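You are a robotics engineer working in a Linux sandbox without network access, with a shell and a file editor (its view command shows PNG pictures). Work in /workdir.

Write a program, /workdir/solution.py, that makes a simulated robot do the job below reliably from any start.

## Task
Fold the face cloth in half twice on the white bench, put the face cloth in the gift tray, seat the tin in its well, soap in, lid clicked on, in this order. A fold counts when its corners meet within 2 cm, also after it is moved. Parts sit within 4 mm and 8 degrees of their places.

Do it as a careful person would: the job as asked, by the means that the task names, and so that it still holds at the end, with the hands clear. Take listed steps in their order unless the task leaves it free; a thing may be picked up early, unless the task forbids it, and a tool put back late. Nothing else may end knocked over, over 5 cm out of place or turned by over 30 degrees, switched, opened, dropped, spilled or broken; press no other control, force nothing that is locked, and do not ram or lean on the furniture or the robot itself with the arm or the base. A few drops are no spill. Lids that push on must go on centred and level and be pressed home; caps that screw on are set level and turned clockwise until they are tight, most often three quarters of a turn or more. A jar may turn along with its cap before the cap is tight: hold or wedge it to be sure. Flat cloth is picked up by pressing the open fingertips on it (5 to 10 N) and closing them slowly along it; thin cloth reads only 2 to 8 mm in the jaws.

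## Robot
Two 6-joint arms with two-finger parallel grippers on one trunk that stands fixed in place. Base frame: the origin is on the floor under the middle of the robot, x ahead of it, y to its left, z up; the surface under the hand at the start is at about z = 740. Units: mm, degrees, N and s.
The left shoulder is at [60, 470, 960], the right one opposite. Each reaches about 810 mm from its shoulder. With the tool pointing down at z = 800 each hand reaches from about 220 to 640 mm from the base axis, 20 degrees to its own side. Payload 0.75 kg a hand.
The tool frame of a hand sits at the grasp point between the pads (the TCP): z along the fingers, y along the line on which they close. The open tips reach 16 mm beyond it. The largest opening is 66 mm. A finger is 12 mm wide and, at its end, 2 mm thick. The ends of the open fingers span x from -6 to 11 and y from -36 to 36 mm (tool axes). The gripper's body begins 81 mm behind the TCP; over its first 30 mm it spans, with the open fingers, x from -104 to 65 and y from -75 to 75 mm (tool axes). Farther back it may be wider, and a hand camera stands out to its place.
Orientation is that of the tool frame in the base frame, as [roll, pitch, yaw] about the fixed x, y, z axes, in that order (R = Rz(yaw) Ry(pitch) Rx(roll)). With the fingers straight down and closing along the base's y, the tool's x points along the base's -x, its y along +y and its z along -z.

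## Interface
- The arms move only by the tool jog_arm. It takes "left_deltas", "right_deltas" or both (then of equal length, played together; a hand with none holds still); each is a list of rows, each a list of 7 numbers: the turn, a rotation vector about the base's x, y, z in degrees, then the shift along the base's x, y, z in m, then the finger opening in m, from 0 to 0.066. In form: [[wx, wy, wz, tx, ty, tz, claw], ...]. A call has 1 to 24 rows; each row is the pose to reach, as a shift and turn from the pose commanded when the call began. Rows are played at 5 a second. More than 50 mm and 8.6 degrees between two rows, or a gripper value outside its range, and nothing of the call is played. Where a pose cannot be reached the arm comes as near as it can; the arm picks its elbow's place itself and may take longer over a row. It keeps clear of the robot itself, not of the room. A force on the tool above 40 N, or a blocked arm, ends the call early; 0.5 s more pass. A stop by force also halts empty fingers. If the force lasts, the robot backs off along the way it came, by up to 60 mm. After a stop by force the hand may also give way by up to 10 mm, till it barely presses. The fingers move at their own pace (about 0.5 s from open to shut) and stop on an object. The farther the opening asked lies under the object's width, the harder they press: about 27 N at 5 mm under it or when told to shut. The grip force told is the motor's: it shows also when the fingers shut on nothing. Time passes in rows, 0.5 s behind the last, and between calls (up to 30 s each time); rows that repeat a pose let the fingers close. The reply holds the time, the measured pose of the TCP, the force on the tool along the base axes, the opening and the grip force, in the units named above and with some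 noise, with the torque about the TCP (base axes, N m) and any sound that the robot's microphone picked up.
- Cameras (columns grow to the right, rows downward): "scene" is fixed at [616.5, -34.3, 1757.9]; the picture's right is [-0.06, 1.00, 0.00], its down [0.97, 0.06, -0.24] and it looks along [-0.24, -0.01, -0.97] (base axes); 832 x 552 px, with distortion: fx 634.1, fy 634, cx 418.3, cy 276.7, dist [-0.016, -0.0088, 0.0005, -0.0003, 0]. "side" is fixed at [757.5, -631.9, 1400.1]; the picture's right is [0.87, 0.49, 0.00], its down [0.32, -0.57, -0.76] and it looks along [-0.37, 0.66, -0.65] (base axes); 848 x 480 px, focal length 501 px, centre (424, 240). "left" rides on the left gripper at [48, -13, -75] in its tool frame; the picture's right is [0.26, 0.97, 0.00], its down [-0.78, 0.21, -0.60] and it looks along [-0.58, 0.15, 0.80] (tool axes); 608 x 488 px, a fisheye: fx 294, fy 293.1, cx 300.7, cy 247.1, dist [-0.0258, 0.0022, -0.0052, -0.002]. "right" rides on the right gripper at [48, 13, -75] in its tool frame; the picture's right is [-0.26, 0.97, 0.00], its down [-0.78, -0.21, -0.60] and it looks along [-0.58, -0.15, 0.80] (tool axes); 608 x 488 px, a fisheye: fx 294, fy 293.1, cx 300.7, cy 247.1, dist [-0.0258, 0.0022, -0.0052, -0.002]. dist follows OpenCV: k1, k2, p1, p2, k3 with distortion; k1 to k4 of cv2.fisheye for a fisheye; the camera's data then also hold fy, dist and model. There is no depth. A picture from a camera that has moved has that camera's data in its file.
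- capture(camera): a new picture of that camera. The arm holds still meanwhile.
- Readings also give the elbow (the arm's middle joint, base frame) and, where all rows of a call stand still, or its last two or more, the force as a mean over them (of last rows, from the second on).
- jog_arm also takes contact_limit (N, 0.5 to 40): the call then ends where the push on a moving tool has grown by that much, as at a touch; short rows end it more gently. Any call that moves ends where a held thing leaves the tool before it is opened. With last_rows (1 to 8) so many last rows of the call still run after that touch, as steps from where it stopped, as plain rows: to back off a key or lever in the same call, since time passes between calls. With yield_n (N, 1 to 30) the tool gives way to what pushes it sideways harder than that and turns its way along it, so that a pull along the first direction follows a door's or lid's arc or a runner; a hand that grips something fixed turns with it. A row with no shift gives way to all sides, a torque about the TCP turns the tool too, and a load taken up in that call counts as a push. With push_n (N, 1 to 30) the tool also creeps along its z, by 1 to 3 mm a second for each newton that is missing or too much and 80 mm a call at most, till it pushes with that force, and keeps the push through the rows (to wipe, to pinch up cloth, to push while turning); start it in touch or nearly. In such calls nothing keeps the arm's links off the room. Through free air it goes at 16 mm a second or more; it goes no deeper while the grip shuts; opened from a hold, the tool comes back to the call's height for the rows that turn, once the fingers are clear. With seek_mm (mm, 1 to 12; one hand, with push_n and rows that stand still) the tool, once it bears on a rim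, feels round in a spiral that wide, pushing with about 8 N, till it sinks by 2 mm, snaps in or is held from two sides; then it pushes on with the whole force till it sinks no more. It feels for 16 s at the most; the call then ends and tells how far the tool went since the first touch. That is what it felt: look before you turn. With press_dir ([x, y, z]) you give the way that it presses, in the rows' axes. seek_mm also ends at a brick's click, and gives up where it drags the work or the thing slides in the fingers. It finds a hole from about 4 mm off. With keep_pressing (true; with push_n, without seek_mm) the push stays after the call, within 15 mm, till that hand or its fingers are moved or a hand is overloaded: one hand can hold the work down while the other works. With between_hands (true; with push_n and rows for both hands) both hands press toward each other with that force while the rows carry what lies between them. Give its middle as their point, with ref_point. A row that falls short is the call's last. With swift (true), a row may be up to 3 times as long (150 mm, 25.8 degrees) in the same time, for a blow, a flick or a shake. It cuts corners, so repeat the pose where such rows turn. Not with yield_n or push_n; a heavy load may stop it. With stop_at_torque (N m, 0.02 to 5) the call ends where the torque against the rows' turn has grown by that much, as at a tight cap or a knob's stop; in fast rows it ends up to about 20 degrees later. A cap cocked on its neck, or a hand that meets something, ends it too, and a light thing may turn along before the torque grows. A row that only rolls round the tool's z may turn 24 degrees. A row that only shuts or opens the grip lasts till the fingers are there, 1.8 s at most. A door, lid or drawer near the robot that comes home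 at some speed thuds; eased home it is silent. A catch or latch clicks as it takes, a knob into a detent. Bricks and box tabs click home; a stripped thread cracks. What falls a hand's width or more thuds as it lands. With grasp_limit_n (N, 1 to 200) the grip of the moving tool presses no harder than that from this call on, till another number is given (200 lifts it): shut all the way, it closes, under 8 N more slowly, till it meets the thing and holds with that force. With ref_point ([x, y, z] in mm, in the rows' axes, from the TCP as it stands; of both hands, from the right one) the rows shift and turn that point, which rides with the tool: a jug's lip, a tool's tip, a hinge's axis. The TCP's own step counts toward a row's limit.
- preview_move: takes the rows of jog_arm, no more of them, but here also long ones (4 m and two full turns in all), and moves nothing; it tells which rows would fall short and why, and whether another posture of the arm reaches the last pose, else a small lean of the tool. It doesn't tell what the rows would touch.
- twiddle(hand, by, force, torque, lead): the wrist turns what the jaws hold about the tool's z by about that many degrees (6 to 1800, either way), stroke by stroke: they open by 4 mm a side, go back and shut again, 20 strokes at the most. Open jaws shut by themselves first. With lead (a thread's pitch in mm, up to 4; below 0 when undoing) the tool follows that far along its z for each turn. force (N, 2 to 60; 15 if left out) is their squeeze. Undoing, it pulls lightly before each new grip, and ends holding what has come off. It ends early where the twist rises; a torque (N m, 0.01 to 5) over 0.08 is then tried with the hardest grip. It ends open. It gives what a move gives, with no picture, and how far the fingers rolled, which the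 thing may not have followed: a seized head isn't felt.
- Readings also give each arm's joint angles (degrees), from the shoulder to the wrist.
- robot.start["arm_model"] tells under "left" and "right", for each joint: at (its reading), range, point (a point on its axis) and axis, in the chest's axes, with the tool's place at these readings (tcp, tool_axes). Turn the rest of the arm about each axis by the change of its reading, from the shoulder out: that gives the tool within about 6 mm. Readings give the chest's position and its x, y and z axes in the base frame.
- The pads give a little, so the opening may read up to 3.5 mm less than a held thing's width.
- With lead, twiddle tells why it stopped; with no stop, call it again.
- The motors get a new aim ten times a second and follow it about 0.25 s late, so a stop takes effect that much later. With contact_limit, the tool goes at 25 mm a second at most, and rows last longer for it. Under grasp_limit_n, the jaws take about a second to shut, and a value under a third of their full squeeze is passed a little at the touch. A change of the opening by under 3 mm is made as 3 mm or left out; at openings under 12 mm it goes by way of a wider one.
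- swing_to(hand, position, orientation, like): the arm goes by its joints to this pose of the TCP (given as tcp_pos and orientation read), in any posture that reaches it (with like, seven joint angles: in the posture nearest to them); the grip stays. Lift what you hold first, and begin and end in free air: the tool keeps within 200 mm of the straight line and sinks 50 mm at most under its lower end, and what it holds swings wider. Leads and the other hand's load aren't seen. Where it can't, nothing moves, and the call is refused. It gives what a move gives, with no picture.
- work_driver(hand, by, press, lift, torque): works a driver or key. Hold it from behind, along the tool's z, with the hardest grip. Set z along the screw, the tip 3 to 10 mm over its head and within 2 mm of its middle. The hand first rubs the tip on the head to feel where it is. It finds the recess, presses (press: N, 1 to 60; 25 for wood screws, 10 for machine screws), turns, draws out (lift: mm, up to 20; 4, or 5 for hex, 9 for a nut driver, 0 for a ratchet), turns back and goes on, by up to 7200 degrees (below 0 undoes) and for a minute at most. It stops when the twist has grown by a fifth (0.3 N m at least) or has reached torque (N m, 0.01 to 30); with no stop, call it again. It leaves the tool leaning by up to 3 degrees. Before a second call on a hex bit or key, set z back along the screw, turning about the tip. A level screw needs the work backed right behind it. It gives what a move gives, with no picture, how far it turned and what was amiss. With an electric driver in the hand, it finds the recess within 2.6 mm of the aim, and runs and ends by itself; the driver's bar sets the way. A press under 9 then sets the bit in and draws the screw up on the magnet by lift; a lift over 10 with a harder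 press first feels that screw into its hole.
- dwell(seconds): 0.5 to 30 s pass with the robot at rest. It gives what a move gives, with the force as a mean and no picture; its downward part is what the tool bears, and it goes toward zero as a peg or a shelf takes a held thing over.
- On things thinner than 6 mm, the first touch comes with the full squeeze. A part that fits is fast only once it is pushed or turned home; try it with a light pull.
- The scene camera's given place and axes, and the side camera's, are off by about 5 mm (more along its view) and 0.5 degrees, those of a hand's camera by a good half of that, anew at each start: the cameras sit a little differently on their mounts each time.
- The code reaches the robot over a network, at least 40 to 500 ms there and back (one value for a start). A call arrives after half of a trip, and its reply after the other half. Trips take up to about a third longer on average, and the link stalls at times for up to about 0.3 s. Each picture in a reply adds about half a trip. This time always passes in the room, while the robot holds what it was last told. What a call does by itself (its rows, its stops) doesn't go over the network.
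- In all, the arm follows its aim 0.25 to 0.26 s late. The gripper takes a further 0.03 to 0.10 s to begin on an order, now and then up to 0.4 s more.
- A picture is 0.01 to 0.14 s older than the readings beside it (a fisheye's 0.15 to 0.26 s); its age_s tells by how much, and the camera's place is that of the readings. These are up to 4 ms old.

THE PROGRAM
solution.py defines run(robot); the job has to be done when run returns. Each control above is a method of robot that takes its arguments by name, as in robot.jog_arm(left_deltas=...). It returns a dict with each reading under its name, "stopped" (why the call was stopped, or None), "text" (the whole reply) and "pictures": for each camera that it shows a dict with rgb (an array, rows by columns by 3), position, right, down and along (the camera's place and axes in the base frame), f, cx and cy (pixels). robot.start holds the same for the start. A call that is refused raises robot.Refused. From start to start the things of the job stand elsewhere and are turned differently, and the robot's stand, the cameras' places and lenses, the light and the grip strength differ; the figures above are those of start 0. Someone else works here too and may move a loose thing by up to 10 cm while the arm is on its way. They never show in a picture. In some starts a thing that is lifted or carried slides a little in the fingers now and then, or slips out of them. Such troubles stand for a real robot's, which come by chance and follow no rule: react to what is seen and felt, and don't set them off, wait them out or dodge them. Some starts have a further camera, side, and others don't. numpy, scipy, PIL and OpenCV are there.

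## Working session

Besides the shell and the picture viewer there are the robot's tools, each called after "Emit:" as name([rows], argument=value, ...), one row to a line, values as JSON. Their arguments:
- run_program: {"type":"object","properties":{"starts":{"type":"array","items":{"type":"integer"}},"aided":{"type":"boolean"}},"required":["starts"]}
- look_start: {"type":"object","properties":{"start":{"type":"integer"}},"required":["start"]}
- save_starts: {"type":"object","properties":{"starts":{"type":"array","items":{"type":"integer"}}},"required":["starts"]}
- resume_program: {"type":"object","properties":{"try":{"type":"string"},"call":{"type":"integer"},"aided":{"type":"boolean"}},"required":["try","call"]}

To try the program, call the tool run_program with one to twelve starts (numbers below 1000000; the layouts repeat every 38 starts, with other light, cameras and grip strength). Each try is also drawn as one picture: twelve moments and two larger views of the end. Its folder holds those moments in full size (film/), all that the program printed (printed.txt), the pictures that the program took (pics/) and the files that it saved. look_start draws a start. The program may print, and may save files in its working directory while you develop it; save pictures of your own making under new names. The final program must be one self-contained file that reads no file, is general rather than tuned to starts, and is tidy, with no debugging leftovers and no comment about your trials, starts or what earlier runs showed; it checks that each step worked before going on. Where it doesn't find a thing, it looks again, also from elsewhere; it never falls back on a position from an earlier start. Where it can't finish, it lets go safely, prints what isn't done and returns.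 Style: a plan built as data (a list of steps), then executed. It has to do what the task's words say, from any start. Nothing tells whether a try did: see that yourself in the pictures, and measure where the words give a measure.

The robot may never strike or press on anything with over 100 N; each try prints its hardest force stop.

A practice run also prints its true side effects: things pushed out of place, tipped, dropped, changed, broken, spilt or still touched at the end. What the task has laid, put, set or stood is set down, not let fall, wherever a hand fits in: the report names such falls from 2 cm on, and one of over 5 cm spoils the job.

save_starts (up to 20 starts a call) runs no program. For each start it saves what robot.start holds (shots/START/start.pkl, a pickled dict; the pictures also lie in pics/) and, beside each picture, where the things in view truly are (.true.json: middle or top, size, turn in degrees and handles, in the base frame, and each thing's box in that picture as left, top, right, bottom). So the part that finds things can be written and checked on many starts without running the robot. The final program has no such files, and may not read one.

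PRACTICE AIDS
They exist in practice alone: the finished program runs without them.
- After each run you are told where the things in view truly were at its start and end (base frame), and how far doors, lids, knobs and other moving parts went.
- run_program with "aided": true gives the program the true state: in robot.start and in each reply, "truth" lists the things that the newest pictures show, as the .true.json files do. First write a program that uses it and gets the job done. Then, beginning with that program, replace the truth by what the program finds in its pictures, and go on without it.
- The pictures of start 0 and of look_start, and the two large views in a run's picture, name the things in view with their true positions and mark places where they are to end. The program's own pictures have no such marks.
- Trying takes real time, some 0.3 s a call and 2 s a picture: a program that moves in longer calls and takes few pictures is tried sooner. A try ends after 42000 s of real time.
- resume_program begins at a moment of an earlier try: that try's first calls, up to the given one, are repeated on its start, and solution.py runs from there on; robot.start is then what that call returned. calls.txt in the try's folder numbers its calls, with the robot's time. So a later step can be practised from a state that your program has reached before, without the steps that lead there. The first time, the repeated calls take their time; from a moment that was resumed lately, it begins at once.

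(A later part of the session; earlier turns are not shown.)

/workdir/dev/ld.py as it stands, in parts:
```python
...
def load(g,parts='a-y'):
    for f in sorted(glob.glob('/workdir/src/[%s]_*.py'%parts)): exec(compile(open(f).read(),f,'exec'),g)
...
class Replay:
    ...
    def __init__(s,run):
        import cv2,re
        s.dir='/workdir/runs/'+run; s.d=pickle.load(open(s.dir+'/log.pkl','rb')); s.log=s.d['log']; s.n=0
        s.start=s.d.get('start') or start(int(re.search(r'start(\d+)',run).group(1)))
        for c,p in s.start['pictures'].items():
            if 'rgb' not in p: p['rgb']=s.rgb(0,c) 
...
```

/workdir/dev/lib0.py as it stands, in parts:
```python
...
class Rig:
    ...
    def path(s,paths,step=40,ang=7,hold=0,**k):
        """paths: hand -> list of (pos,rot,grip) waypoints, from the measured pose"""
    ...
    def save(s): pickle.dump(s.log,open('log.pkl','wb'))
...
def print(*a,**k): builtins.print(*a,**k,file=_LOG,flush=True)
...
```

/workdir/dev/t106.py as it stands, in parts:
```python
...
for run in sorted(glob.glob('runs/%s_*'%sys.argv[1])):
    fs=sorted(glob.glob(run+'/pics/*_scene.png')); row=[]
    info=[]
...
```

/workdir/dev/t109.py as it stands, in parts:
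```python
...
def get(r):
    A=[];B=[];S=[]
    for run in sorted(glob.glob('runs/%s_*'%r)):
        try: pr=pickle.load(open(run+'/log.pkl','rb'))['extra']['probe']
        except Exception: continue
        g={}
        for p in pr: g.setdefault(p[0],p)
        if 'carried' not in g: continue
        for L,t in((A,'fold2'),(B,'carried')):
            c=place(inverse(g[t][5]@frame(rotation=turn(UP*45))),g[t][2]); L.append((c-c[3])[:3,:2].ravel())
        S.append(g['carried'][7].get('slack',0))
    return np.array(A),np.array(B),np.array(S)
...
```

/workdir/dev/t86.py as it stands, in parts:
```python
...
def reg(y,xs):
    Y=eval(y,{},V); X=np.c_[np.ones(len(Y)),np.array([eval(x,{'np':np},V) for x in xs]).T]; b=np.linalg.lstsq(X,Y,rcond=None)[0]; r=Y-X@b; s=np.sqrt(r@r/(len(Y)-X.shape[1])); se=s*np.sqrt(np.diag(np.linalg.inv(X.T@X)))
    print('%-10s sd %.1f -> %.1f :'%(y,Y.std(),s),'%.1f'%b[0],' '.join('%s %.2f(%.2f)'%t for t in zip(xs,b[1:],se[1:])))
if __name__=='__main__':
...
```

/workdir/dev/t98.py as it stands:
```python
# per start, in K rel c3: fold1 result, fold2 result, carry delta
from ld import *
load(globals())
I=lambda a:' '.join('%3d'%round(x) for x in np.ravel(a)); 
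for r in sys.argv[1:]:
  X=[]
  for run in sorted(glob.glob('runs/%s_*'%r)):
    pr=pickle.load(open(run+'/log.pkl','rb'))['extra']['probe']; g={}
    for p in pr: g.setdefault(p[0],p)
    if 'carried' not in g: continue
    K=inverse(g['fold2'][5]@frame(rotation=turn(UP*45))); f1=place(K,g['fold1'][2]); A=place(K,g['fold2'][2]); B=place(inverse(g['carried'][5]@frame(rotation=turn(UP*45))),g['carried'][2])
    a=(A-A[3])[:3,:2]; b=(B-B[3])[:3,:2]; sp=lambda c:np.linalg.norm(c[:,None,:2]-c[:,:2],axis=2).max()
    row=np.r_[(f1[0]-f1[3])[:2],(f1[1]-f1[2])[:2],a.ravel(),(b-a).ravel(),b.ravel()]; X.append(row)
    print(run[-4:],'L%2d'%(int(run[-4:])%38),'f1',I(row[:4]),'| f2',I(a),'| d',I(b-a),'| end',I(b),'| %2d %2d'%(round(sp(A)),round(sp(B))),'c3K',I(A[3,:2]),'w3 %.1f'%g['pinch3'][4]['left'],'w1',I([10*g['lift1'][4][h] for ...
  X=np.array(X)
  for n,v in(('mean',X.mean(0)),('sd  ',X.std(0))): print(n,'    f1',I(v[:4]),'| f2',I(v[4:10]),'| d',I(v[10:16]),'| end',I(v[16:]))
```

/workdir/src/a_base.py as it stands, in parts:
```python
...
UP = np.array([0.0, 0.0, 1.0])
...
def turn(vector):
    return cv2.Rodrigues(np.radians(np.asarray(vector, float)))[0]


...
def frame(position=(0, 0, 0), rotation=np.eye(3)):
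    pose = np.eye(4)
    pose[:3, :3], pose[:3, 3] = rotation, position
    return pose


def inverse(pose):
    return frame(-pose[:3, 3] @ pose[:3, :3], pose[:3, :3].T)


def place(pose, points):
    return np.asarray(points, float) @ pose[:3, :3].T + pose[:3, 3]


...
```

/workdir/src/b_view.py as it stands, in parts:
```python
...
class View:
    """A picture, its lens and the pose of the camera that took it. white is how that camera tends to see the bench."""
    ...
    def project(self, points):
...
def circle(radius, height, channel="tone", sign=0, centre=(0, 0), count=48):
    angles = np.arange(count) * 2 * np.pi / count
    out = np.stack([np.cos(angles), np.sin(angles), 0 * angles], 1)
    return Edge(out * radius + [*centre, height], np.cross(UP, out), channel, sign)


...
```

Emit:
run_program(starts=[2394,2395,2396,2397,2401,2402,2404,2411,2412,2414,2415,2431], aided=true)

```text
start 2394: the program ran to its end; ended at 143 s after 84 calls; force stops 0; side effects: none; picture: runs/056_start2394/film.png
truly, at the start (base frame, mm): face cloth middle [528.0, -172.0, 743.0], its own corners [[333.0, -66.0, 743.0], [420.0, -355.0, 743.0], [712.0, -274.0, 743.0], [626.0, 15.0, 743.0]], 100% lying open; white bench top [680.0, 190.0, 740.0], turned -90.0 degrees; gift tray top [572.0, 247.0, 745.0], turned -95.0 degrees; gift tray middle [569.0, 210.0, 754.0], turned -95.0 degrees; soap tin middle [330.0, 313.0, 760.0], turned -129.0 degrees; round soap middle [366.0, 205.0, 758.0], turned 90.0 degrees; soap tin lid middle [318.0, 130.0, 752.0], turned -172.0 degrees; tin board middle [366.0, 205.0, 743.0], turned -90.0 degrees; folded yellow t-shirt middle [504.0, 556.0, 775.0], turned -89.0 degrees; folded yellow t-shirt middle [521.0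, 561.0, 755.0], turned -91.0 degrees; shirt board middle [510.0, 560.0, 743.0], turned -90.0 degrees
truly, at the end (base frame, mm): face cloth middle [563.0, 260.0, 759.0], its own corners [[504.0, 336.0, 758.0], [511.0, 286.0, 762.0], [510.0, 337.0, 782.0], [507.0, 334.0, 748.0]], 26% lying open; white bench top [680.0, 190.0, 740.0], turned -90.0 degrees; gift tray top [572.0, 247.0, 745.0], turned -95.0 degrees; gift tray middle [569.0, 210.0, 754.0], turned -95.0 degrees; soap tin middle [330.0, 313.0, 760.0], turned -129.0 degrees; round soap middle [366.0, 205.0, 758.0], turned 90.0 degrees; soap tin lid middle [318.0, 130.0, 752.0], turned -172.0 degrees; folded yellow t-shirt middle [504.0, 556.0, 775.0], turned -89.0 degrees; folded yellow t-shirt middle [521.0, 561.0, 755.0], turned -91.0 degrees; shirt board middle [510.0, 560.0, 743.0], turned -90.0 degrees; tin board middle [366.0, 205.0, 743.0], turned -90.0 degrees
f59 c51

start 2395: the program ran to its end; ended at 170 s after 87 calls; force stops 0; side effects: none; picture: runs/056_start2395/film.png
truly, at the start (base frame, mm): face cloth middle [504.0, -229.0, 743.0], its own corners [[309.0, -124.0, 743.0], [396.0, -413.0, 743.0], [689.0, -330.0, 743.0], [601.0, -41.0, 743.0]], 100% lying open; white bench top [630.0, 140.0, 740.0], turned -90.0 degrees; gift tray top [532.0, 207.0, 745.0], turned -90.0 degrees; gift tray middle [532.0, 169.0, 754.0], turned -90.0 degrees; soap tin middle [289.0, 269.0, 760.0], turned 101.0 degrees; round soap middle [316.0, 155.0, 758.0], turned 90.0 degrees; soap tin lid middle [293.0, 33.0, 752.0], turned 10.0 degrees; tin board middle [316.0, 155.0, 743.0], turned -90.0 degrees; folded yellow t-shirt middle [454.0, 506.0, 775.0], turned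 -89.0 degrees; folded yellow t-shirt middle [471.0, 511.0, 755.0], turned -91.0 degrees; shirt board middle [460.0, 510.0, 743.0], turned -90.0 degrees
truly, at the end (base frame, mm): face cloth middle [525.0, 211.0, 759.0], its own corners [[465.0, 289.0, 756.0], [461.0, 286.0, 760.0], [471.0, 281.0, 772.0], [465.0, 286.0, 748.0]], 27% lying open; white bench top [630.0, 140.0, 740.0], turned -90.0 degrees; gift tray top [532.0, 207.0, 745.0], turned -90.0 degrees; gift tray middle [532.0, 170.0, 754.0], turned -90.0 degrees; soap tin middle [289.0, 269.0, 760.0], turned 101.0 degrees; round soap middle [316.0, 155.0, 758.0], turned 90.0 degrees; soap tin lid middle [293.0, 33.0, 752.0], turned 10.0 degrees; folded yellow t-shirt middle [454.0, 506.0, 775.0], turned -89.0 degrees; folded yellow t-shirt middle [471.0, 511.0, 755.0], turned -91.0 degrees; shirt board middle [460.0, 510.0, 743.0], turned -90.0 degrees; tin board middle [316.0, 155.0, 743.0], turned -90.0 degrees
f15 c11

start 2396: the program ran to its end; ended at 149 s after 90 calls; force stops 0; side effects: none; picture: runs/056_start2396/film.png
truly, at the start (base frame, mm): face cloth middle [535.0, -55.0, 743.0], its own corners [[354.0, 73.0, 743.0], [406.0, -224.0, 743.0], [706.0, -178.0, 743.0], [654.0, 119.0, 743.0]], 100% lying open; white bench top [680.0, 290.0, 740.0], turned -90.0 degrees; gift tray top [560.0, 337.0, 745.0], turned -95.0 degrees; gift tray middle [557.0, 300.0, 754.0], turned -95.0 degrees; soap tin middle [366.0, 395.0, 760.0], turned 90.0 degrees; round soap middle [366.0, 305.0, 758.0], turned 90.0 degrees; soap tin lid middle [340.0, 192.0, 752.0], turned 126.0 degrees; tin board middle [366.0, 305.0, 743.0], turned -90.0 degrees; folded yellow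 t-shirt middle [504.0, 656.0, 775.0], turned -89.0 degrees; folded yellow t-shirt middle [521.0, 661.0, 755.0], turned -91.0 degrees; shirt board middle [510.0, 660.0, 743.0], turned -90.0 degrees
truly, at the end (base frame, mm): face cloth middle [557.0, 339.0, 758.0], its own corners [[496.0, 414.0, 754.0], [496.0, 417.0, 760.0], [498.0, 416.0, 770.0], [505.0, 411.0, 749.0]], 27% lying open; white bench top [680.0, 290.0, 740.0], turned -90.0 degrees; gift tray top [560.0, 337.0, 745.0], turned -95.0 degrees; gift tray middle [557.0, 300.0, 754.0], turned -95.0 degrees; soap tin middle [366.0, 395.0, 760.0], turned 90.0 degrees; round soap middle [366.0, 305.0, 758.0], turned 90.0 degrees; soap tin lid middle [340.0, 192.0, 752.0], turned 126.0 degrees; tin board middle [366.0, 305.0, 743.0], turned -90.0 degrees; folded yellow t-shirt middle [504.0, 656.0, 775.0], turned -89.0 degrees; folded yellow t-shirt middle [521.0, 661.0, 755.0], turned -91.0 degrees; shirt board middle [510.0, 660.0, 743.0], turned -90.0 degrees
f8 c10

start 2397: the program ran to its end; ended at 172 s after 90 calls; force stops 0; side effects: none; picture: runs/056_start2397/film.png
truly, at the start (base frame, mm): face cloth middle [547.0, -192.0, 743.0], its own corners [[358.0, -77.0, 743.0], [430.0, -370.0, 743.0], [726.0, -303.0, 743.0], [654.0, -10.0, 743.0]], 100% lying open; white bench top [680.0, 190.0, 740.0], turned -90.0 degrees; gift tray top [585.0, 233.0, 745.0], turned -105.0 degrees; gift tray middle [576.0, 197.0, 754.0], turned -105.0 degrees; soap tin middle [311.0, 336.0, 758.0], turned 29.0 degrees; round soap middle [366.0, 205.0, 758.0], turned 90.0 degrees; soap tin lid middle [332.0, 109.0, 752.0], turned -157.0 degrees; tin board middle [366.0, 205.0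, 743.0], turned -90.0 degrees; folded yellow t-shirt middle [504.0, 556.0, 775.0], turned -89.0 degrees
truly, at the end (base frame, mm): face cloth middle [579.0, 235.0, 758.0], its own corners [[539.0, 324.0, 755.0], [532.0, 321.0, 759.0], [542.0, 313.0, 775.0], [538.0, 321.0, 748.0]], 28% lying open; white bench top [680.0, 190.0, 740.0], turned -90.0 degrees; gift tray top [585.0, 233.0, 745.0], turned -105.0 degrees; gift tray middle [576.0, 197.0, 754.0], turned -105.0 degrees; soap tin middle [311.0, 336.0, 758.0], turned 29.0 degrees; round soap middle [366.0, 205.0, 758.0], turned 90.0 degrees; soap tin lid middle [332.0, 109.0, 752.0], turned -157.0 degrees; folded yellow t-shirt middle [504.0, 556.0, 775.0], turned -89.0 degrees; folded yellow t-shirt middle [521.0, 561.0, 755.0], turned -91.0 degrees; shirt board middle [510.0, 560.0, 743.0], turned -90.0 degrees; tin board middle [366.0, 205.0, 743.0], turned -90.0 degrees
f17 c12

start 2401: the program ran to its end; ended at 152 s after 84 calls; force stops 0; side effects: none; picture: runs/056_start2401/film.png
truly, at the start (base frame, mm): face cloth middle [561.0, -174.0, 743.0], its own corners [[403.0, -19.0, 743.0], [406.0, -321.0, 743.0], [710.0, -323.0, 743.0], [706.0, -21.0, 743.0]], 100% lying open; white bench top [680.0, 190.0, 740.0], turned -90.0 degrees; gift tray top [570.0, 228.0, 745.0], turned -99.0 degrees; gift tray middle [564.0, 191.0, 754.0], turned -99.0 degrees; soap tin middle [363.0, 273.0, 760.0], turned 89.0 degrees; round soap middle [361.0, 183.0, 758.0], turned 89.0 degrees; soap tin lid middle [316.0, 55.0, 750.0], turned -169.0 degrees; tin board middle [361.0, 183.0, 743.0], turned -91.0 degrees
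truly, at the end (base frame, mm): face cloth middle [562.0, 235.0, 758.0], its own corners [[507.0, 315.0, 752.0], [508.0, 314.0, 760.0], [510.0, 306.0, 771.0], [514.0, 314.0, 748.0]], 27% lying open; white bench top [680.0, 190.0, 740.0], turned -90.0 degrees; gift tray top [570.0, 228.0, 745.0], turned -99.0 degrees; gift tray middle [564.0, 191.0, 754.0], turned -99.0 degrees; soap tin middle [363.0, 273.0, 760.0], turned 89.0 degrees; round soap middle [361.0, 183.0, 758.0], turned 89.0 degrees; soap tin lid middle [316.0, 55.0, 750.0], turned -169.0 degrees; folded yellow t-shirt middle [504.0, 556.0, 775.0], turned -89.0 degrees; folded yellow t-shirt middle [521.0, 561.0, 755.0], turned -91.0 degrees; shirt board middle [510.0, 560.0, 743.0], turned -90.0 degrees; tin board middle [361.0, 183.0, 743.0], turned -91.0 degrees
f13 c9

start 2402: the program ran to its end; ended at 159 s after 85 calls; force stops 0; side effects: none; picture: runs/056_start2402/film.png
truly, at the start (base frame, mm): face cloth middle [515.0, -216.0, 743.0], its own corners [[352.0, -65.0, 743.0], [365.0, -367.0, 743.0], [668.0, -360.0, 743.0], [656.0, -59.0, 743.0]], 100% lying open; white bench top [680.0, 190.0, 740.0], turned -90.0 degrees; gift tray top [564.0, 229.0, 745.0], turned -83.0 degrees; gift tray middle [569.0, 191.0, 754.0], turned -83.0 degrees; soap tin middle [286.0, 289.0, 756.0], turned -81.0 degrees; round soap middle [351.0, 195.0, 758.0], turned 90.0 degrees; soap tin lid middle [317.0, 109.0, 752.0], turned -119.0 degrees; tin board middle [351.0, 195.0, 743.0], turned -90.0 degrees; folded yellow t-shirt middle [503.0, 556.0, 775.0], turned -89.0 degrees; folded yellow t-shirt middle [520.0, 561.0, 755.0], turned -91.0 degrees; shirt board middle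 [510.0, 560.0, 743.0], turned -90.0 degrees
truly, at the end (base frame, mm): face cloth middle [558.0, 239.0, 759.0], its own corners [[489.0, 303.0, 754.0], [484.0, 301.0, 761.0], [493.0, 304.0, 769.0], [492.0, 304.0, 748.0]], 27% lying open; white bench top [680.0, 190.0, 740.0], turned -90.0 degrees; gift tray top [564.0, 229.0, 745.0], turned -83.0 degrees; gift tray middle [569.0, 192.0, 754.0], turned -83.0 degrees; soap tin middle [286.0, 289.0, 756.0], turned -81.0 degrees; round soap middle [351.0, 195.0, 758.0], turned 90.0 degrees; soap tin lid middle [317.0, 109.0, 752.0], turned -119.0 degrees; folded yellow t-shirt middle [503.0, 556.0, 775.0], turned -89.0 degrees; folded yellow t-shirt middle [520.0, 561.0, 755.0], turned -91.0 degrees; shirt board middle [510.0, 560.0, 743.0], turned -90.0 degrees; tin board middle [351.0, 195.0, 743.0], turned -90.0 degrees
f10 c9

start 2404: the program ran to its end; ended at 147 s after 89 calls; force stops 0; side effects: none; picture: runs/056_start2404/film.png
truly, at the start (base frame, mm): face cloth middle [541.0, -204.0, 743.0], its own corners [[408.0, -27.0, 743.0], [366.0, -326.0, 743.0], [666.0, -374.0, 743.0], [707.0, -75.0, 743.0]], 100% lying open; white bench top [680.0, 190.0, 740.0], turned -90.0 degrees; gift tray top [573.0, 240.0, 745.0], turned -90.0 degrees; gift tray middle [572.0, 203.0, 754.0], turned -90.0 degrees; soap tin middle [324.0, 330.0, 760.0], turned 124.0 degrees; round soap middle [366.0, 205.0, 758.0], turned 90.0 degrees; soap tin lid middle [343.0, 114.0, 752.0], turned -164.0 degrees; tin board middle [366.0, 205.0, 743.0], turned -90.0 degrees; folded yellow t-shirt middle [503.0, 556.0, 775.0], turned -89.0 degrees; folded yellow t-shirt middle [520.0, 561.0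, 755.0], turned -91.0 degrees; shirt board middle [510.0, 560.0, 743.0], turned -90.0 degrees
truly, at the end (base frame, mm): face cloth middle [566.0, 247.0, 758.0], its own corners [[492.0, 311.0, 754.0], [508.0, 322.0, 751.0], [505.0, 323.0, 761.0], [502.0, 310.0, 748.0]], 27% lying open; white bench top [680.0, 190.0, 740.0], turned -90.0 degrees; gift tray top [573.0, 240.0, 745.0], turned -90.0 degrees; gift tray middle [572.0, 203.0, 754.0], turned -90.0 degrees; soap tin middle [324.0, 330.0, 760.0], turned 124.0 degrees; round soap middle [366.0, 205.0, 758.0], turned 90.0 degrees; soap tin lid middle [343.0, 114.0, 752.0], turned -164.0 degrees; folded yellow t-shirt middle [503.0, 556.0, 775.0], turned -89.0 degrees; folded yellow t-shirt middle [520.0, 561.0, 755.0], turned -91.0 degrees; shirt board middle [510.0, 560.0, 743.0], turned -90.0 degrees; tin board middle [366.0, 205.0, 743.0], turned -90.0 degrees
f20 c19

start 2411: the program ran to its end; ended at 160 s after 87 calls; force stops 0; side effects: none; picture: runs/056_start2411/film.png
truly, at the start (base frame, mm): face cloth middle [486.0, -248.0, 743.0], its own corners [[281.0, -165.0, 743.0], [399.0, -442.0, 743.0], [681.0, -328.0, 743.0], [562.0, -51.0, 743.0]], 100% lying open; white bench top [630.0, 140.0, 740.0], turned -90.0 degrees; gift tray top [530.0, 193.0, 745.0], turned -90.0 degrees; gift tray middle [530.0, 156.0, 754.0], turned -90.0 degrees; soap tin middle [291.0, 289.0, 760.0], turned -168.0 degrees; round soap middle [316.0, 155.0, 758.0], turned 90.0 degrees; soap tin lid middle [300.0, 79.0, 752.0], turned -33.0 degrees; tin board middle [316.0, 155.0, 743.0], turned -90.0 degrees; folded yellow t-shirt middle [454.0, 506.0, 775.0], turned -89.0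 degrees; folded yellow t-shirt middle [471.0, 511.0, 755.0], turned -91.0 degrees; shirt board middle [460.0, 510.0, 743.0], turned -90.0 degrees
truly, at the end (base frame, mm): face cloth middle [525.0, 199.0, 759.0], its own corners [[457.0, 273.0, 754.0], [453.0, 269.0, 758.0], [463.0, 262.0, 772.0], [463.0, 270.0, 748.0]], 27% lying open; white bench top [630.0, 140.0, 740.0], turned -90.0 degrees; gift tray top [530.0, 193.0, 745.0], turned -90.0 degrees; gift tray middle [530.0, 156.0, 754.0], turned -90.0 degrees; soap tin middle [291.0, 289.0, 760.0], turned -168.0 degrees; round soap middle [316.0, 155.0, 758.0], turned 90.0 degrees; soap tin lid middle [300.0, 79.0, 752.0], turned -33.0 degrees; folded yellow t-shirt middle [454.0, 506.0, 775.0], turned -89.0 degrees; folded yellow t-shirt middle [471.0, 511.0, 755.0], turned -91.0 degrees; shirt board middle [460.0, 510.0, 743.0], turned -90.0 degrees; tin board middle [316.0, 155.0, 743.0], turned -90.0 degrees
f18 c12

start 2412: the program ran to its end; ended at 161 s after 101 calls; force stops 0; side effects: none; picture: runs/056_start2412/film.png
truly, at the start (base frame, mm): face cloth middle [524.0, -122.0, 743.0], its own corners [[344.0, 8.0, 743.0], [394.0, -290.0, 743.0], [694.0, -246.0, 743.0], [644.0, 52.0, 743.0]], 100% lying open; white bench top [730.0, 290.0, 740.0], turned -90.0 degrees; gift tray top [631.0, 326.0, 745.0], turned -85.0 degrees; gift tray middle [634.0, 289.0, 754.0], turned -85.0 degrees; soap tin middle [391.0, 443.0, 760.0], turned 78.0 degrees; round soap middle [410.0, 316.0, 758.0], turned 91.0 degrees; soap tin lid middle [388.0, 181.0, 751.0], turned 86.0 degrees; tin board middle [410.0, 316.0, 743.0], turned -89.0 degrees; folded yellow t-shirt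 middle [553.0, 656.0, 775.0], turned -89.0 degrees; folded yellow t-shirt middle [570.0, 661.0, 755.0], turned -91.0 degrees; shirt board middle [560.0, 660.0, 743.0], turned -90.0 degrees
truly, at the end (base frame, mm): face cloth middle [623.0, 328.0, 759.0], its own corners [[552.0, 393.0, 755.0], [549.0, 392.0, 760.0], [550.0, 386.0, 772.0], [562.0, 395.0, 748.0]], 27% lying open; white bench top [730.0, 290.0, 740.0], turned -90.0 degrees; gift tray top [631.0, 326.0, 745.0], turned -85.0 degrees; gift tray middle [634.0, 289.0, 754.0], turned -85.0 degrees; soap tin middle [391.0, 443.0, 760.0], turned 78.0 degrees; round soap middle [410.0, 316.0, 758.0], turned 91.0 degrees; soap tin lid middle [388.0, 181.0, 751.0], turned 86.0 degrees; tin board middle [410.0, 316.0, 743.0], turned -89.0 degrees; folded yellow t-shirt middle [553.0, 656.0, 775.0], turned -89.0 degrees; folded yellow t-shirt middle [570.0, 661.0, 755.0], turned -91.0 degrees; shirt board middle [560.0, 660.0, 743.0], turned -90.0 degrees
f23 c15

start 2414: the program ran to its end; ended at 157 s after 99 calls; force stops 0; side effects: none; picture: runs/056_start2414/film.png
truly, at the start (base frame, mm): face cloth middle [559.0, -143.0, 743.0], its own corners [[406.0, 17.0, 743.0], [400.0, -285.0, 743.0], [703.0, -296.0, 743.0], [709.0, 5.0, 743.0]], 100% lying open; white bench top [680.0, 190.0, 740.0], turned -90.0 degrees; gift tray top [574.0, 228.0, 745.0], turned -74.0 degrees; gift tray middle [584.0, 192.0, 754.0], turned -74.0 degrees; soap tin middle [312.0, 326.0, 759.0], turned -169.0 degrees; round soap middle [355.0, 215.0, 758.0], turned 87.0 degrees; soap tin lid middle [351.0, 126.0, 752.0], turned 87.0 degrees; tin board middle [355.0, 215.0, 743.0],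 turned -93.0 degrees; folded yellow t-shirt middle [504.0, 556.0, 775.0], turned -89.0 degrees; folded yellow t-shirt middle [521.0, 561.0, 755.0], turned -91.0 degrees; shirt board middle [510.0, 560.0, 743.0], turned -90.0 degrees
truly, at the end (base frame, mm): face cloth middle [571.0, 234.0, 759.0], its own corners [[499.0, 291.0, 753.0], [486.0, 291.0, 754.0], [487.0, 283.0, 766.0], [506.0, 293.0, 748.0]], 27% lying open; white bench top [680.0, 190.0, 740.0], turned -90.0 degrees; gift tray top [574.0, 228.0, 745.0], turned -74.0 degrees; gift tray middle [584.0, 192.0, 754.0], turned -74.0 degrees; soap tin middle [312.0, 326.0, 759.0], turned -169.0 degrees; round soap middle [355.0, 215.0, 758.0], turned 87.0 degrees; soap tin lid middle [351.0, 126.0, 752.0], turned 87.0 degrees; folded yellow t-shirt middle [504.0, 556.0, 775.0], turned -89.0 degrees; folded yellow t-shirt middle [521.0, 561.0, 755.0], turned -91.0 degrees; shirt board middle [510.0, 560.0, 743.0], turned -90.0 degrees; tin board middle [355.0, 215.0, 743.0], turned -93.0 degrees
f27 c21

start 2415: the program ran to its end; ended at 180 s after 91 calls; force stops 0; side effects: none; picture: runs/056_start2415/film.png
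truly, at the start (base frame, mm): face cloth middle [504.0, -21.0, 743.0], its own corners [[371.0, 157.0, 743.0], [328.0, -142.0, 743.0], [628.0, -191.0, 743.0], [671.0, 108.0, 743.0]], 100% lying open; white bench top [680.0, 340.0, 740.0], turned -90.0 degrees; gift tray top [582.0, 378.0, 745.0], turned -105.0 degrees; gift tray middle [573.0, 342.0, 754.0], turned -105.0 degrees; soap tin middle [313.0, 426.0, 759.0], turned -143.0 degrees; round soap middle [361.0, 349.0, 758.0], turned 91.0 degrees; soap tin lid middle [307.0, 266.0, 751.0], turned -110.0 degrees; tin board middle [361.0, 349.0, 743.0], turned -89.0 degrees
truly, at the end (base frame, mm): face cloth middle [577.0, 385.0, 759.0], its own corners [[526.0, 454.0, 756.0], [537.0, 472.0, 748.0], [533.0, 472.0, 764.0], [536.0, 463.0, 748.0]], 27% lying open; white bench top [680.0, 340.0, 740.0], turned -90.0 degrees; gift tray top [582.0, 378.0, 745.0], turned -105.0 degrees; gift tray middle [573.0, 342.0, 754.0], turned -105.0 degrees; soap tin middle [313.0, 426.0, 759.0], turned -143.0 degrees; round soap middle [361.0, 349.0, 758.0], turned 91.0 degrees; soap tin lid middle [307.0, 266.0, 751.0], turned -110.0 degrees; tin board middle [361.0, 349.0, 743.0], turned -89.0 degrees; folded yellow t-shirt middle [504.0, 706.0, 775.0], turned -89.0 degrees; folded yellow t-shirt middle [521.0, 711.0, 755.0], turned -91.0 degrees; shirt board middle [510.0, 710.0, 743.0], turned -90.0 degrees
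f21 c21

start 2431: the program ran to its end; ended at 173 s after 103 calls; force stops 0; side effects: none; picture: runs/056_start2431/film.png
truly, at the start (base frame, mm): face cloth middle [532.0, -252.0, 743.0], its own corners [[369.0, -102.0, 743.0], [382.0, -403.0, 743.0], [686.0, -396.0, 743.0], [672.0, -95.0, 743.0]], 100% lying open; white bench top [680.0, 140.0, 740.0], turned -90.0 degrees; gift tray top [575.0, 181.0, 745.0], turned -97.0 degrees; gift tray middle [571.0, 144.0, 754.0], turned -97.0 degrees; soap tin middle [346.0, 227.0, 760.0], turned 19.0 degrees; round soap middle [366.0, 155.0, 758.0], turned 90.0 degrees; soap tin lid middle [333.0, 16.0, 750.0], turned 111.0 degrees; tin board middle [366.0, 155.0, 743.0], turned -90.0 degrees
truly, at the end (base frame, mm): face cloth middle [571.0, 186.0, 758.0], its own corners [[517.0, 271.0, 754.0], [514.0, 268.0, 759.0], [523.0, 261.0, 772.0], [523.0, 268.0, 748.0]], 27% lying open; white bench top [680.0, 140.0, 740.0], turned -90.0 degrees; gift tray top [575.0, 181.0, 745.0], turned -97.0 degrees; gift tray middle [571.0, 144.0, 754.0], turned -97.0 degrees; soap tin middle [346.0, 227.0, 760.0], turned 19.0 degrees; round soap middle [366.0, 155.0, 758.0], turned 90.0 degrees; soap tin lid middle [333.0, 16.0, 750.0], turned 111.0 degrees; folded yellow t-shirt middle [504.0, 506.0, 775.0], turned -89.0 degrees; folded yellow t-shirt middle [521.0, 511.0, 755.0], turned -91.0 degrees; shirt board middle [510.0, 510.0, 743.0], turned -90.0 degrees; tin board middle [366.0, 155.0, 743.0], turned -90.0 degrees
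f14 c11
```

```bash
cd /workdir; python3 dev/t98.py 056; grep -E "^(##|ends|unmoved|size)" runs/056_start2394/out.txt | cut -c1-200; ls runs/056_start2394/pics
```

```text
2394 L 0 f1  -2  -8 -14   8 | f2  -2  -8  20 -56   1  -1 | d  -1   9  -3  11   1   5 | end  -3   1  17 -45   2   4 | 60 51 c3K  -3   1 w3 12.6 w1  44  41
2395 L 1 f1   1  -3  -7   7 | f2   1  -2  -5  -8   5 -14 | d  -1   5   1   7   2  11 | end  -1   3  -4  -1   7  -4 | 15 11 c3K   0   5 w3 10.1 w1  41  60
2396 L 2 f1  -3  -9 -14  10 | f2  -4  -7  -8  -3  -4  -8 | d  -6   8  -2   6  -4  11 | end  -9   0 -10   3  -8   3 |  9 11 c3K   2   4 w3 9.8 w1  43  42
2397 L 3 f1   2  -5  -7  10 | f2   2  -3  -4  -9   5 -17 | d  -2   6  -2   6   2  11 | end   0   3  -5  -3   7  -6 | 17 13 c3K   1   4 w3 9.9 w1  59  40
2401 L 7 f1  -4  -8 -15  11 | f2  -5  -6  -3  -3  -1 -13 | d  -2   4  -3   1   0   4 | end  -7  -1  -6  -2  -1  -9 | 13  9 c3K   2   4 w3 9.5 w1  58  40
2402 L 8 f1  -3  -7 -14   7 | f2  -3  -6  -9  -6  -3  -8 | d   0   5   1   2   4   8 | end  -3  -1  -8  -3   1   0 | 11  9 c3K   1   3 w3 9.2 w1  50  53
2404 L10 f1  -8 -13 -24   7 | f2  -9 -10   3   6  -1   2 | d  -1   9   1   7   2  11 | end -10  -1   4  13   0  13 | 20 19 c3K   2   2 w3 9.2 w1  40  40
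2411 L17 f1   0   1  -9  11 | f2  -1   2  -9  -9   3 -16 | d  -6   0  -1   6  -1   8 | end  -6   2 -10  -3   2  -8 | 19 13 c3K   3   4 w3 9.6 w1  53  50
2412 L18 f1  -5 -10 -14  13 | f2  -7  -9 -12 -11  -9 -21 | d  -3   6  -1   7  -2  11 | end -10  -3 -13  -4 -11 -10 | 23 15 c3K   6   6 w3 10.1 w1  42  42
2414 L20 f1 -10 -10 -17  14 | f2 -10  -8 -23  -7 -21 -18 | d   3   7   3   7   1  10 | end  -7  -1 -20   0 -20  -8 | 28 21 c3K   8   4 w3 8.8 w1  38  38
2415 L21 f1  -4 -14 -17  11 | f2  -5 -13  -2   9  -4  -1 | d   0   0  -1   0  -3   8 | end  -5 -12  -3   9  -7   7 | 22 21 c3K   0  -1 w3 9.8 w1  42  42
2431 L37 f1  -2   1  -7   9 | f2  -3   1  -7  -5   3 -12 | d  -4   0  -2   3  -1   6 | end  -7   1  -9  -3   2  -7 | 15 12 c3K   3   3 w3 9.8 w1  38  38
mean     f1  -3  -7 -13  10 | f2  -4  -6  -5  -8  -2 -11 | d  -2   5  -1   5   0   9 | end  -6  -1  -6  -3  -2  -2
sd       f1   3   5   5   2 | f2   3   4  10  16   7   7 | d   2   3   2   3   2   3 | end   3   4   9  14   8   7
size [313.86688232421875, 307.3649597167969] 0.9738882066576028
unmoved 282 [0.7 0.7 0.7 0.7 0.7 0.7 0.7 0.7]
## lift1 [[333.0, -66.0, 770.0], [423.0, -352.0, 783.0], [681.0, -283.0, 743.0], [592.0, 5.0, 743.0]]
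## drag [[217.0, 16.0, 874.0], [222.0, -277.0, 872.0], [436.0, -279.0, 743.0], [421.0, 21.0, 743.0]]
ends {'left': 2.0, 'right': 2.5} {'left': np.float64(0.0), 'right': np.float64(0.0)}
## down1 [[377.0, 21.0, 754.0], [405.0, -269.0, 757.0], [437.0, -279.0, 743.0], [419.0, 22.0, 743.0]]
size [304.1235046386719, 159.68231201171875] 0.9864808561028026
size [304.23193359375, 159.6894073486328] 0.9863054252006491
## fold1 [[411.0, 24.0, 756.0], [445.0, -265.0, 753.0], [437.0, -279.0, 743.0], [419.0, 22.0, 743.0]]
unmoved 236 [0.7 1.  1.  1.  1.  1.  1.  1. ]
## lift2 [[411.0, 10.0, 756.0], [440.0, -271.0, 781.0], [429.0, -286.0, 774.0], [419.0, 7.0, 743.0]]
## aim2 [[411.0, 10.0, 757.0], [353.0, -26.0, 757.0], [413.0, -73.0, 821.0], [419.0, 7.0, 743.0]]
## aim2 [[411.0, 10.0, 757.0], [360.0, -16.0, 755.0], [414.0, -50.0, 794.0], [419.0, 7.0, 743.0]]
## down2 [[411.0, 10.0, 757.0], [360.0, -16.0, 755.0], [414.0, -50.0, 794.0], [419.0, 7.0, 743.0]]
size [159.53176879882812, 152.54254150390625] 0.965264681373624
size [159.6696319580078, 152.27125549316406] 0.9662295513354677
## fold2 [[410.0, 9.0, 757.0], [362.0, -14.0, 754.0], [417.0, 6.0, 766.0], [418.0, 7.0, 743.0]]
## hover3 [[410.0, 9.0, 757.0], [362.0, -14.0, 754.0], [417.0, 6.0, 766.0], [418.0, 7.0, 743.0]]
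unmoved 150 [0.7 0.7 0.7 1.  1.  1.  1.  1. ]
## touch3 [[411.0, 7.0, 759.0], [363.0, -15.0, 752.0], [397.0, -15.0, 796.0], [419.0, 6.0, 743.0]]
## under3 [[397.0, -6.0, 770.0], [362.0, -11.0, 752.0], [398.0, -10.0, 793.0], [393.0, -18.0, 745.0]]
## pinch3 [[396.0, -9.0, 771.0], [361.0, -11.0, 750.0], [400.0, -9.0, 792.0], [389.0, -23.0, 749.0]]
## lift3 [[383.0, -30.0, 811.0], [352.0, -28.0, 784.0], [387.0, -29.0, 831.0], [376.0, -44.0, 788.0]]
## hang3 [[329.0, -115.0, 972.0], [311.0, -119.0, 935.0], [326.0, -111.0, 992.0], [332.0, -131.0, 950.0]]
## down3 [[532.0, 294.0, 786.0], [517.0, 275.0, 756.0], [540.0, 293.0, 805.0], [539.0, 292.0, 761.0]]
## open3 [[512.0, 325.0, 762.0], [516.0, 277.0, 759.0], [538.0, 280.0, 806.0], [513.0, 325.0, 748.0]]
## carried [[501.0, 333.0, 758.0], [508.0, 283.0, 762.0], [507.0, 334.0, 782.0], [504.0, 331.0, 748.0]]
size [161.53025817871094, 143.53396606445312] 0.9107933862549888
000_left.json
000_left.png
000_right.json
000_right.png
000_scene.json
000_scene.png
000_side.json
000_side.png
002_scene.json
002_scene.png
004_left.json
004_left.png
006_left.json
006_left.png
009_left.json
009_left.png
011_scene.json
011_scene.png
012_scene.json
012_scene.png
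014_right.json
014_right.png
016_right.json
016_right.png
019_right.json
019_right.png
021_scene.json
021_scene.png
028_scene.json
028_scene.png
039_scene.json
039_scene.png
043_left.json
043_left.png
044_right.json
044_right.png
050_scene.json
050_scene.png
051_scene.json
051_scene.png
054_scene.json
054_scene.png
062_left.json
062_left.png
064_left.json
064_left.png
065_left.json
065_left.png
070_scene.json
070_scene.png
071_scene.json
071_scene.png
076_scene.json
076_scene.png
082_left.json
082_left.png
087_scene.json
087_scene.png
093_left.json
093_left.png
096_left.json
096_left.png
098_left.json
098_left.png
100_scene.json
100_scene.png
```

```bash
cd /workdir; cat > dev/t110.py <<'EOF'
# regress fold-2 result on its parameters and on the fold-1 result
from ld import *
load(globals())
I=lambda a:' '.join('%6.2f'%x for x in np.ravel(a))
PAR={'048':(43,-3.5),'049':(42,-3.5),'050':(39,-8),'051':(40,.5),'052':(37,0),'055':(42,-2),'056':(33,-5)}
PAR.update(eval(sys.argv[1]) if sys.argv[1:] else {}); del PAR['048']
R=[];N=[]
for r,(sh,asd) in PAR.items():
  for run in sorted(glob.glob('runs/%s_*'%r)):
    pr=pickle.load(open(run+'/log.pkl','rb'))['extra']['probe']; g={}
    for p in pr: g.setdefault(p[0],p)
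    if 'fold2' not in g: continue
    K=inverse(g['fold2'][5]@frame(rotation=turn(UP*45))); f1=place(K,g['fold1'][2]); A=place(K,g['fold2'][2]); a=(A-A[3])[:3,:2].ravel()
    oc=g['fold1'][5]; st=np.linalg.norm(oc[3]-oc[2])-302
    dn=place(K,g['down2'][2]); tip=place(K,g['down2'][3]['right'])-dn[3]
    l2=place(K,g['lift2'][2]); t2=place(K,g['lift2'][3]['right'])
    if np.abs(a).max()>40: print('skip',run); continue
    R.append(np.r_[sh,asd,(f1[0]-f1[3])[:2],(f1[1]-f1[2])[:2],st,tip,g['lift2'][4]['right'],a]); N.append(run[5:8]+run[-4:])
R=np.array(R); names='short aside c0x c0y c1x c1y stag tx ty tz w'.split()
def fit(y,cols,label):
    X=np.c_[np.ones(len(R)),R[:,[names.index(c) for c in cols]]]; b,*_=np.linalg.lstsq(X,y,rcond=None); e=y-X@b; se=np.sqrt(np.diag(np.linalg.inv(X.T@X)))*e.std()
    print(label,'sd %.1f'%e.std(),' '.join('%s %.2f(%.2f)'%t for t in zip(['1']+cols,b,se))); return e
Y=R[:,11:]
for cols in(['short'],['short','c0x','c1x'],['short','c0x','c1x','c0y','c1y'],['short','stag'],['short','stag','c0x','c1x'],['tx'],['tx','c0x','c1x','w','tz']): fit(Y[:,4],cols,'c2x')
for cols in(['aside'],['aside','c0x','c1x','c0y','c1y'],['ty'],['ty','c0x','c1x','c0y','c1y']): fit(Y[:,5],cols,'c2y')
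fit(Y[:,2]-Y[:,4],['c0x','c1x','c0y','c1y'],'c1-c2 x'); fit(Y[:,3]-Y[:,5],['c0x','c1x','c0y','c1y','aside'],'c1-c2 y')
fit(R[:,6],['c0x','c1x'],'stag'); fit(R[:,7],['short','c0x','c1x','stag'],'tx')
for n,r in zip(N,R):
    if n[:3]>='055': print(n,' '.join('%5.1f'%x for x in r))
EOF
python3 dev/t110.py; python3 - <<'EOF'
from PIL import Image
d='/workdir/runs/056_start2394/pics/'
a=[Image.open(d+n).convert('RGB') for n in('062_left.png','065_left.png')]
s=Image.open(d+'071_scene.png').convert('RGB').crop((300,180,500,340)).resize((610,488),Image.LANCZOS)
m=Image.new('RGB',(608*3,488)); [m.paste(x,(608*i,0)) for i,x in enumerate(a+[s])]; m.save('/workdir/dev/img/a.png')
EOF
```

```text
skip runs/056_start2394
c2x sd 5.3 1 -48.78(7.92) short 1.39(0.20)
c2x sd 3.9 1 -42.36(7.27) short 1.34(0.17) c0x 0.70(0.13) c1x 0.12(0.15)
c2x sd 3.7 1 -28.13(8.70) short 1.01(0.20) c0x 0.63(0.13) c1x -0.10(0.19) c0y 0.18(0.14) c1y -0.53(0.19)
c2x sd 5.1 1 -51.63(7.91) short 1.48(0.20) stag -0.22(0.12)
c2x sd 3.6 1 -37.80(6.81) short 1.22(0.16) stag 0.40(0.11) c0x 1.02(0.15) c1x 0.05(0.14)
c2x sd 5.9 1 -26.45(6.91) tx 0.75(0.16)
c2x sd 4.1 1 -23.97(11.89) tx 0.81(0.12) c0x 0.60(0.14) c1x 0.46(0.15) w 0.87(1.11) tz -0.20(0.45)
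c2y sd 5.0 1 -1.90(0.84) aside 1.31(0.20)
c2y sd 4.0 1 -0.97(1.43) aside 1.30(0.17) c0x 0.20(0.13) c1x -0.71(0.20) c0y 0.30(0.16) c1y -0.99(0.17)
c2y sd 4.4 1 62.17(8.06) ty 0.85(0.10)
c2y sd 3.3 1 66.07(6.84) ty 0.87(0.08) c0x 0.14(0.11) c1x -0.46(0.17) c0y 0.10(0.14) c1y -0.99(0.14)
c1-c2 x sd 1.7 1 -18.63(0.55) c0x 0.17(0.05) c1x -0.83(0.09) c0y -0.06(0.06) c1y 0.30(0.07)
c1-c2 y sd 1.6 1 -3.99(0.57) c0x 0.13(0.05) c1x -0.08(0.08) c0y -0.01(0.06) c1y 1.05(0.07) aside 0.05(0.07)
stag sd 3.9 1 1.35(1.13) c0x -0.86(0.12) c1x 0.30(0.13)
tx sd 2.8 1 2.61(5.27) short 0.97(0.13) c0x 0.16(0.11) c1x -0.20(0.11) stag 0.30(0.09)
0552356  42.0  -2.0  -3.9   1.3  -5.7   4.4   3.5  46.8 -74.9  17.9   6.1  -4.9   1.3  -3.3  -3.8   9.7  -5.6
0552357  42.0  -2.0  -8.1  -1.3  -8.5   6.7   6.2  47.9 -88.0  14.6   6.3  -7.1  -0.4  -3.8  -9.7   8.2 -10.7
0552358  42.0  -2.0   2.7  -8.1  -7.9   3.2  -2.3  46.5 -77.6  15.9   6.2   3.8  -7.1   4.9  -3.2  14.9  -2.5
0552359  42.0  -2.0   8.1   1.4   0.1   1.0  -1.4  43.1 -73.5  14.5   9.6   6.2   2.6   6.5   6.6  21.6   7.5
0552363  42.0  -2.0  -5.8   5.2  -6.7   7.3   2.5  40.4 -77.3  15.7   5.9  -4.8   5.2  -5.1  -1.8   6.9  -3.3
0552364  42.0  -2.0  -8.4 -10.5 -11.3   4.3   1.7  39.9 -82.9  15.3   6.5  -7.4 -10.5  -2.9  -1.2   5.1  -1.7
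0552366  42.0  -2.0   3.0  -9.0 -10.0   1.0  -3.0  47.6 -76.3  15.1   6.4   3.0  -8.0   4.0  -0.0  13.0   2.9
0552373  42.0  -2.0   5.0  -1.1  -3.0   3.0  -2.4  47.0 -84.3  16.9   6.1   4.0  -0.0   1.9  -7.0  14.9  -7.2
0552374  42.0  -2.0  -4.1  -0.8  -3.7   4.2   1.7  43.9 -79.6  14.8   5.9  -4.0   0.2  -3.4  -5.8  10.8  -3.7
0552376  42.0  -2.0 -13.2  -3.3 -15.5   9.9   6.4  45.8 -75.1  17.1   6.5 -11.3  -4.4  -1.8   4.1  -0.1  -1.0
0552377  42.0  -2.0   0.8  -9.0  -9.9   6.2  -3.7  44.8 -84.8  15.2   6.1   0.9  -6.0   2.9  -5.1  13.9  -6.3
0552393  42.0  -2.0   8.0  -0.3  -4.2  -5.8  -5.4  46.2 -79.3  15.7   7.5   8.0   0.7   0.6 -10.0  16.9  -1.7
0562395  33.0  -5.0   0.7  -3.1  -7.5   6.7  -0.7  37.3 -82.5  15.2   6.2   0.8  -2.1  -4.7  -7.6   4.8 -14.5
0562396  33.0  -5.0  -2.8  -9.1 -14.2   9.7   3.0  37.4 -85.1  14.4   6.8  -3.9  -7.1  -7.9  -3.2  -3.8  -8.1
0562397  33.0  -5.0   2.5  -5.3  -7.1   9.7  -3.9  37.3 -79.7  18.6   6.5   1.7  -3.2  -3.9  -8.7   5.4 -16.6
0562401  33.0  -5.0  -4.1  -7.9 -14.8  11.2   5.3  35.4 -85.4  16.3   6.3  -5.1  -5.9  -3.0  -3.0  -1.2 -13.0
0562402  33.0  -5.0  -3.2  -6.9 -13.8   7.4   7.4  41.6 -84.1  16.0   6.6  -3.2  -5.9  -9.2  -5.7  -3.2  -7.9
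0562404  33.0  -5.0  -7.8 -13.1 -24.1   6.6  -2.2  36.2 -78.4  14.7   6.4  -8.8 -10.1   2.9   6.0  -1.0   2.0
0562411  33.0  -5.0   0.1   1.0  -9.4  10.6  -1.9  36.3 -85.0  16.3   6.4  -0.9   2.1  -8.5  -8.5   3.0 -16.2
0562412  33.0  -5.0  -4.6  -9.7 -14.2  12.9 -11.7  28.7 -88.5  17.3   6.4  -6.6  -8.6 -11.7 -11.3  -9.4 -21.5
0562414  33.0  -5.0 -10.1  -9.9 -16.9  14.1 -14.0  37.5 -78.4  16.7   5.9 -10.1  -7.9 -23.1  -6.8 -21.1 -17.8
0562415  33.0  -5.0  -3.6 -14.4 -17.2  11.4  -1.2  39.1 -76.0  16.4   6.3  -4.8 -12.5  -1.9   8.9  -3.9  -1.4
0562431  33.0  -5.0  -1.9   1.2  -7.2   8.7  -0.9  33.7 -84.9  16.9   6.3  -2.9   1.3  -6.5  -5.4   2.9 -12.3
```

View /workdir/dev/img/a.png

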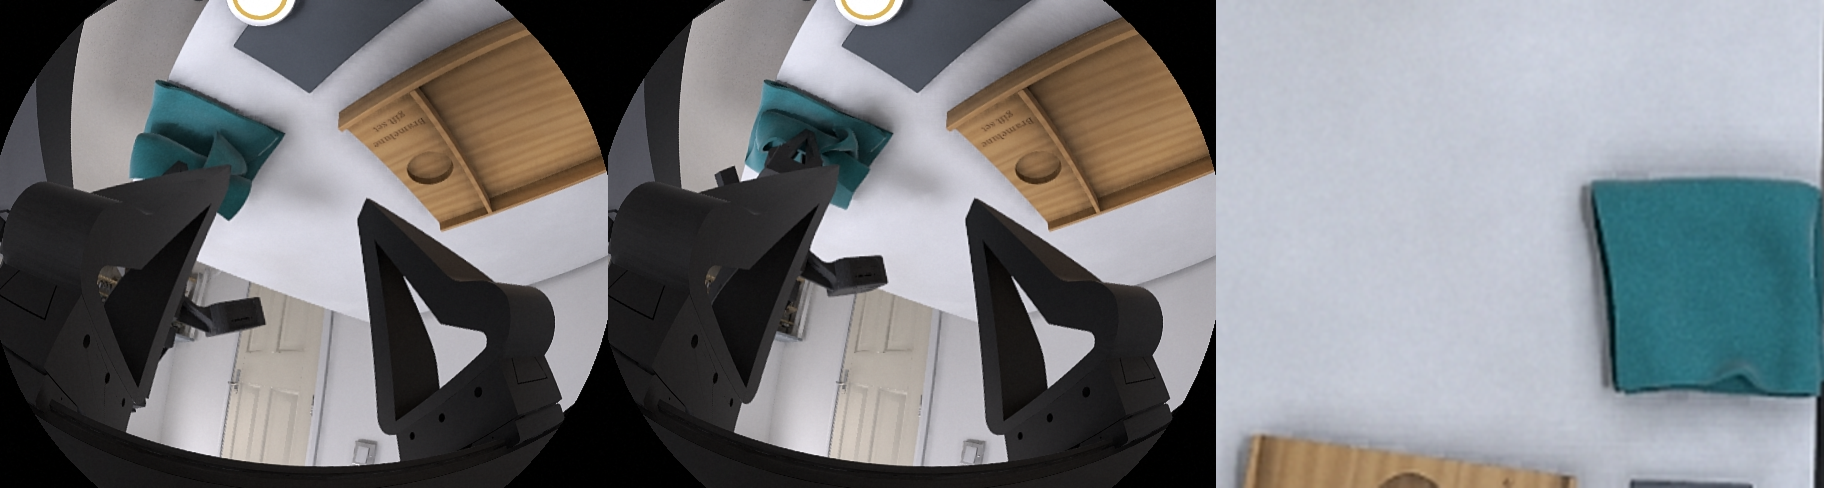

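```bash
cd /workdir; cat > dev/t111.py <<'EOF'
# montage of the once-folded cloth (rectified), with true corners and the fitted ones
from ld import *
load(globals())
from PIL import Image
tiles=[]
for run in sorted(glob.glob('runs/%s_*'%sys.argv[1])):
    L=pickle.load(open(run+'/log.pkl','rb')); g={}
    for p in L['extra']['probe']: g.setdefault(p[0],p)
    p=g['fold1']; c=p[2]; oc=p[5]
    print(run[-4:],'true far len %.0f'%np.linalg.norm((c[3]-c[2])[:2]),'hem %.0f'%np.linalg.norm((c[0]-c[1])[:2]),'fit3-c3',(oc[3]-c[3])[:2].round(),'fit2-c2',(oc[2]-c[2])[:2].round(),'z',c[:,2].round())
    fs=sorted(glob.glob(run+'/pics/*_scene.png')); n=[f for f in fs if int(os.path.basename(f)[:3])<=p[1]+8]
    ks=[i for i,e in enumerate(L['log'][:p[1]]) if e[0]=='capture' and e[1]['camera']=='scene']; f=fs[len(ks)]
    im=np.array(Image.open(f).convert('RGB')); v=View({**L['log'][ks[-1]][2]['pictures']['scene'],'rgb':im},L['fixed']['scene'])
    m=c.mean(0); ys,xs=np.mgrid[-190:40:.7,-180:180:.7]; P=np.stack([m[0]+ys,m[1]+xs,0*xs+746],-1).reshape(-1,3)
    uv=v.project(P); uv=uv[0] if isinstance(uv,tuple) else uv; uv=uv.reshape(xs.shape+(2,)).astype(np.float32)
    t=cv2.remap(im,uv[...,0],uv[...,1],cv2.INTER_CUBIC)
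    for q,col in((c,(255,0,0)),(oc,(255,255,0))):
        for a in q: cv2.circle(t,(int((a[1]-m[1]+180)/.7),int((a[0]-m[0]+190)/.7)),2,col,-1)
    cv2.putText(t,run[-4:],(5,20),0,.6,(255,0,0),2); tiles.append(t)
Image.fromarray(np.vstack([np.hstack(tiles[i:i+3]) for i in range(0,12,3)])).save('dev/img/a.png')
EOF
python3 dev/t111.py 056; sed -n '/^def corners_of/,/^def /p' src/d_cloth.py; sed -n '/^def cloth_end/,/^def /p' src/d_cloth.py
```

```text
2394 true far len 302 hem 291 fit3-c3 [-3.  4.] fit2-c2 [-5.  5.] z [756. 753. 743. 743.]
def corners_of(outline, azimuth=None):
    """The near left, near right, far right and far left corner of an outline that is about square to the azimuth."""
    if azimuth is None:
        azimuth = (cv2.minAreaRect(outline[:, :2].astype(np.float32))[2] + 45) % 90 - 45
    corners = []
    for diagonal in (135, -135, -45, 45):
        index = np.argmax(outline @ heading(azimuth + diagonal))
        sides = [cv2.fitLine(outline[(index + way * np.arange(8, 40)) % len(outline), :2].astype(np.float32),
                             cv2.DIST_HUBER, 0, 0.01, 0.01).ravel() for way in (-1, 1)]
        normals = np.array([[-side[1], side[0]] for side in sides], float)
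        crossing = np.linalg.lstsq(normals, [normal @ side[2:] for normal, side in zip(normals, sides)], rcond=None)[0]
        sharp = np.linalg.norm(crossing - outline[index, :2]) < 10
        corners.append(level(crossing, outline[index, 2]) if sharp else outline[index])
    return np.array(corners)


def outer_corner(outline, outward):
def cloth_end(view, point, outward, lanes):
    """How far beyond the point the cloth ends, on lines that lie these distances to its left. None where that is hidden."""
    along = np.arange(-50.0, 60.0, 0.5)
    points = point + np.cross(UP, outward) * np.asarray(lanes, float)[:, None, None] + outward * along[:, None]
    cloth, bare = cloth_mask(view, points), view.sees(points) & (view.at(view.light, points) > 0.45)
    last = len(along) - 1 - np.argmax(cloth[:, ::-1], 1)
    ends = [along[k] for lane, k in enumerate(last) if k > 4 and cloth[lane, k - 4] and bare[lane, k + 8:k + 32].any()]
    return float(np.median(ends)) if len(ends) >= 3 else None


def outline_edge(outline):Traceback (most recent call last):
  File "/workdir/dev/t111.py", line 11, in <module>
    fs=sorted(glob.glob(run+'/pics/*_scene.png')); n=[f for f in fs if int(os.path.basename(f)[:3])<=p[1]+8]
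                                                                           ^^
NameError: name 'os' is not defined. Did you mean: 'oc'? Or did you forget to import 'os'?
```

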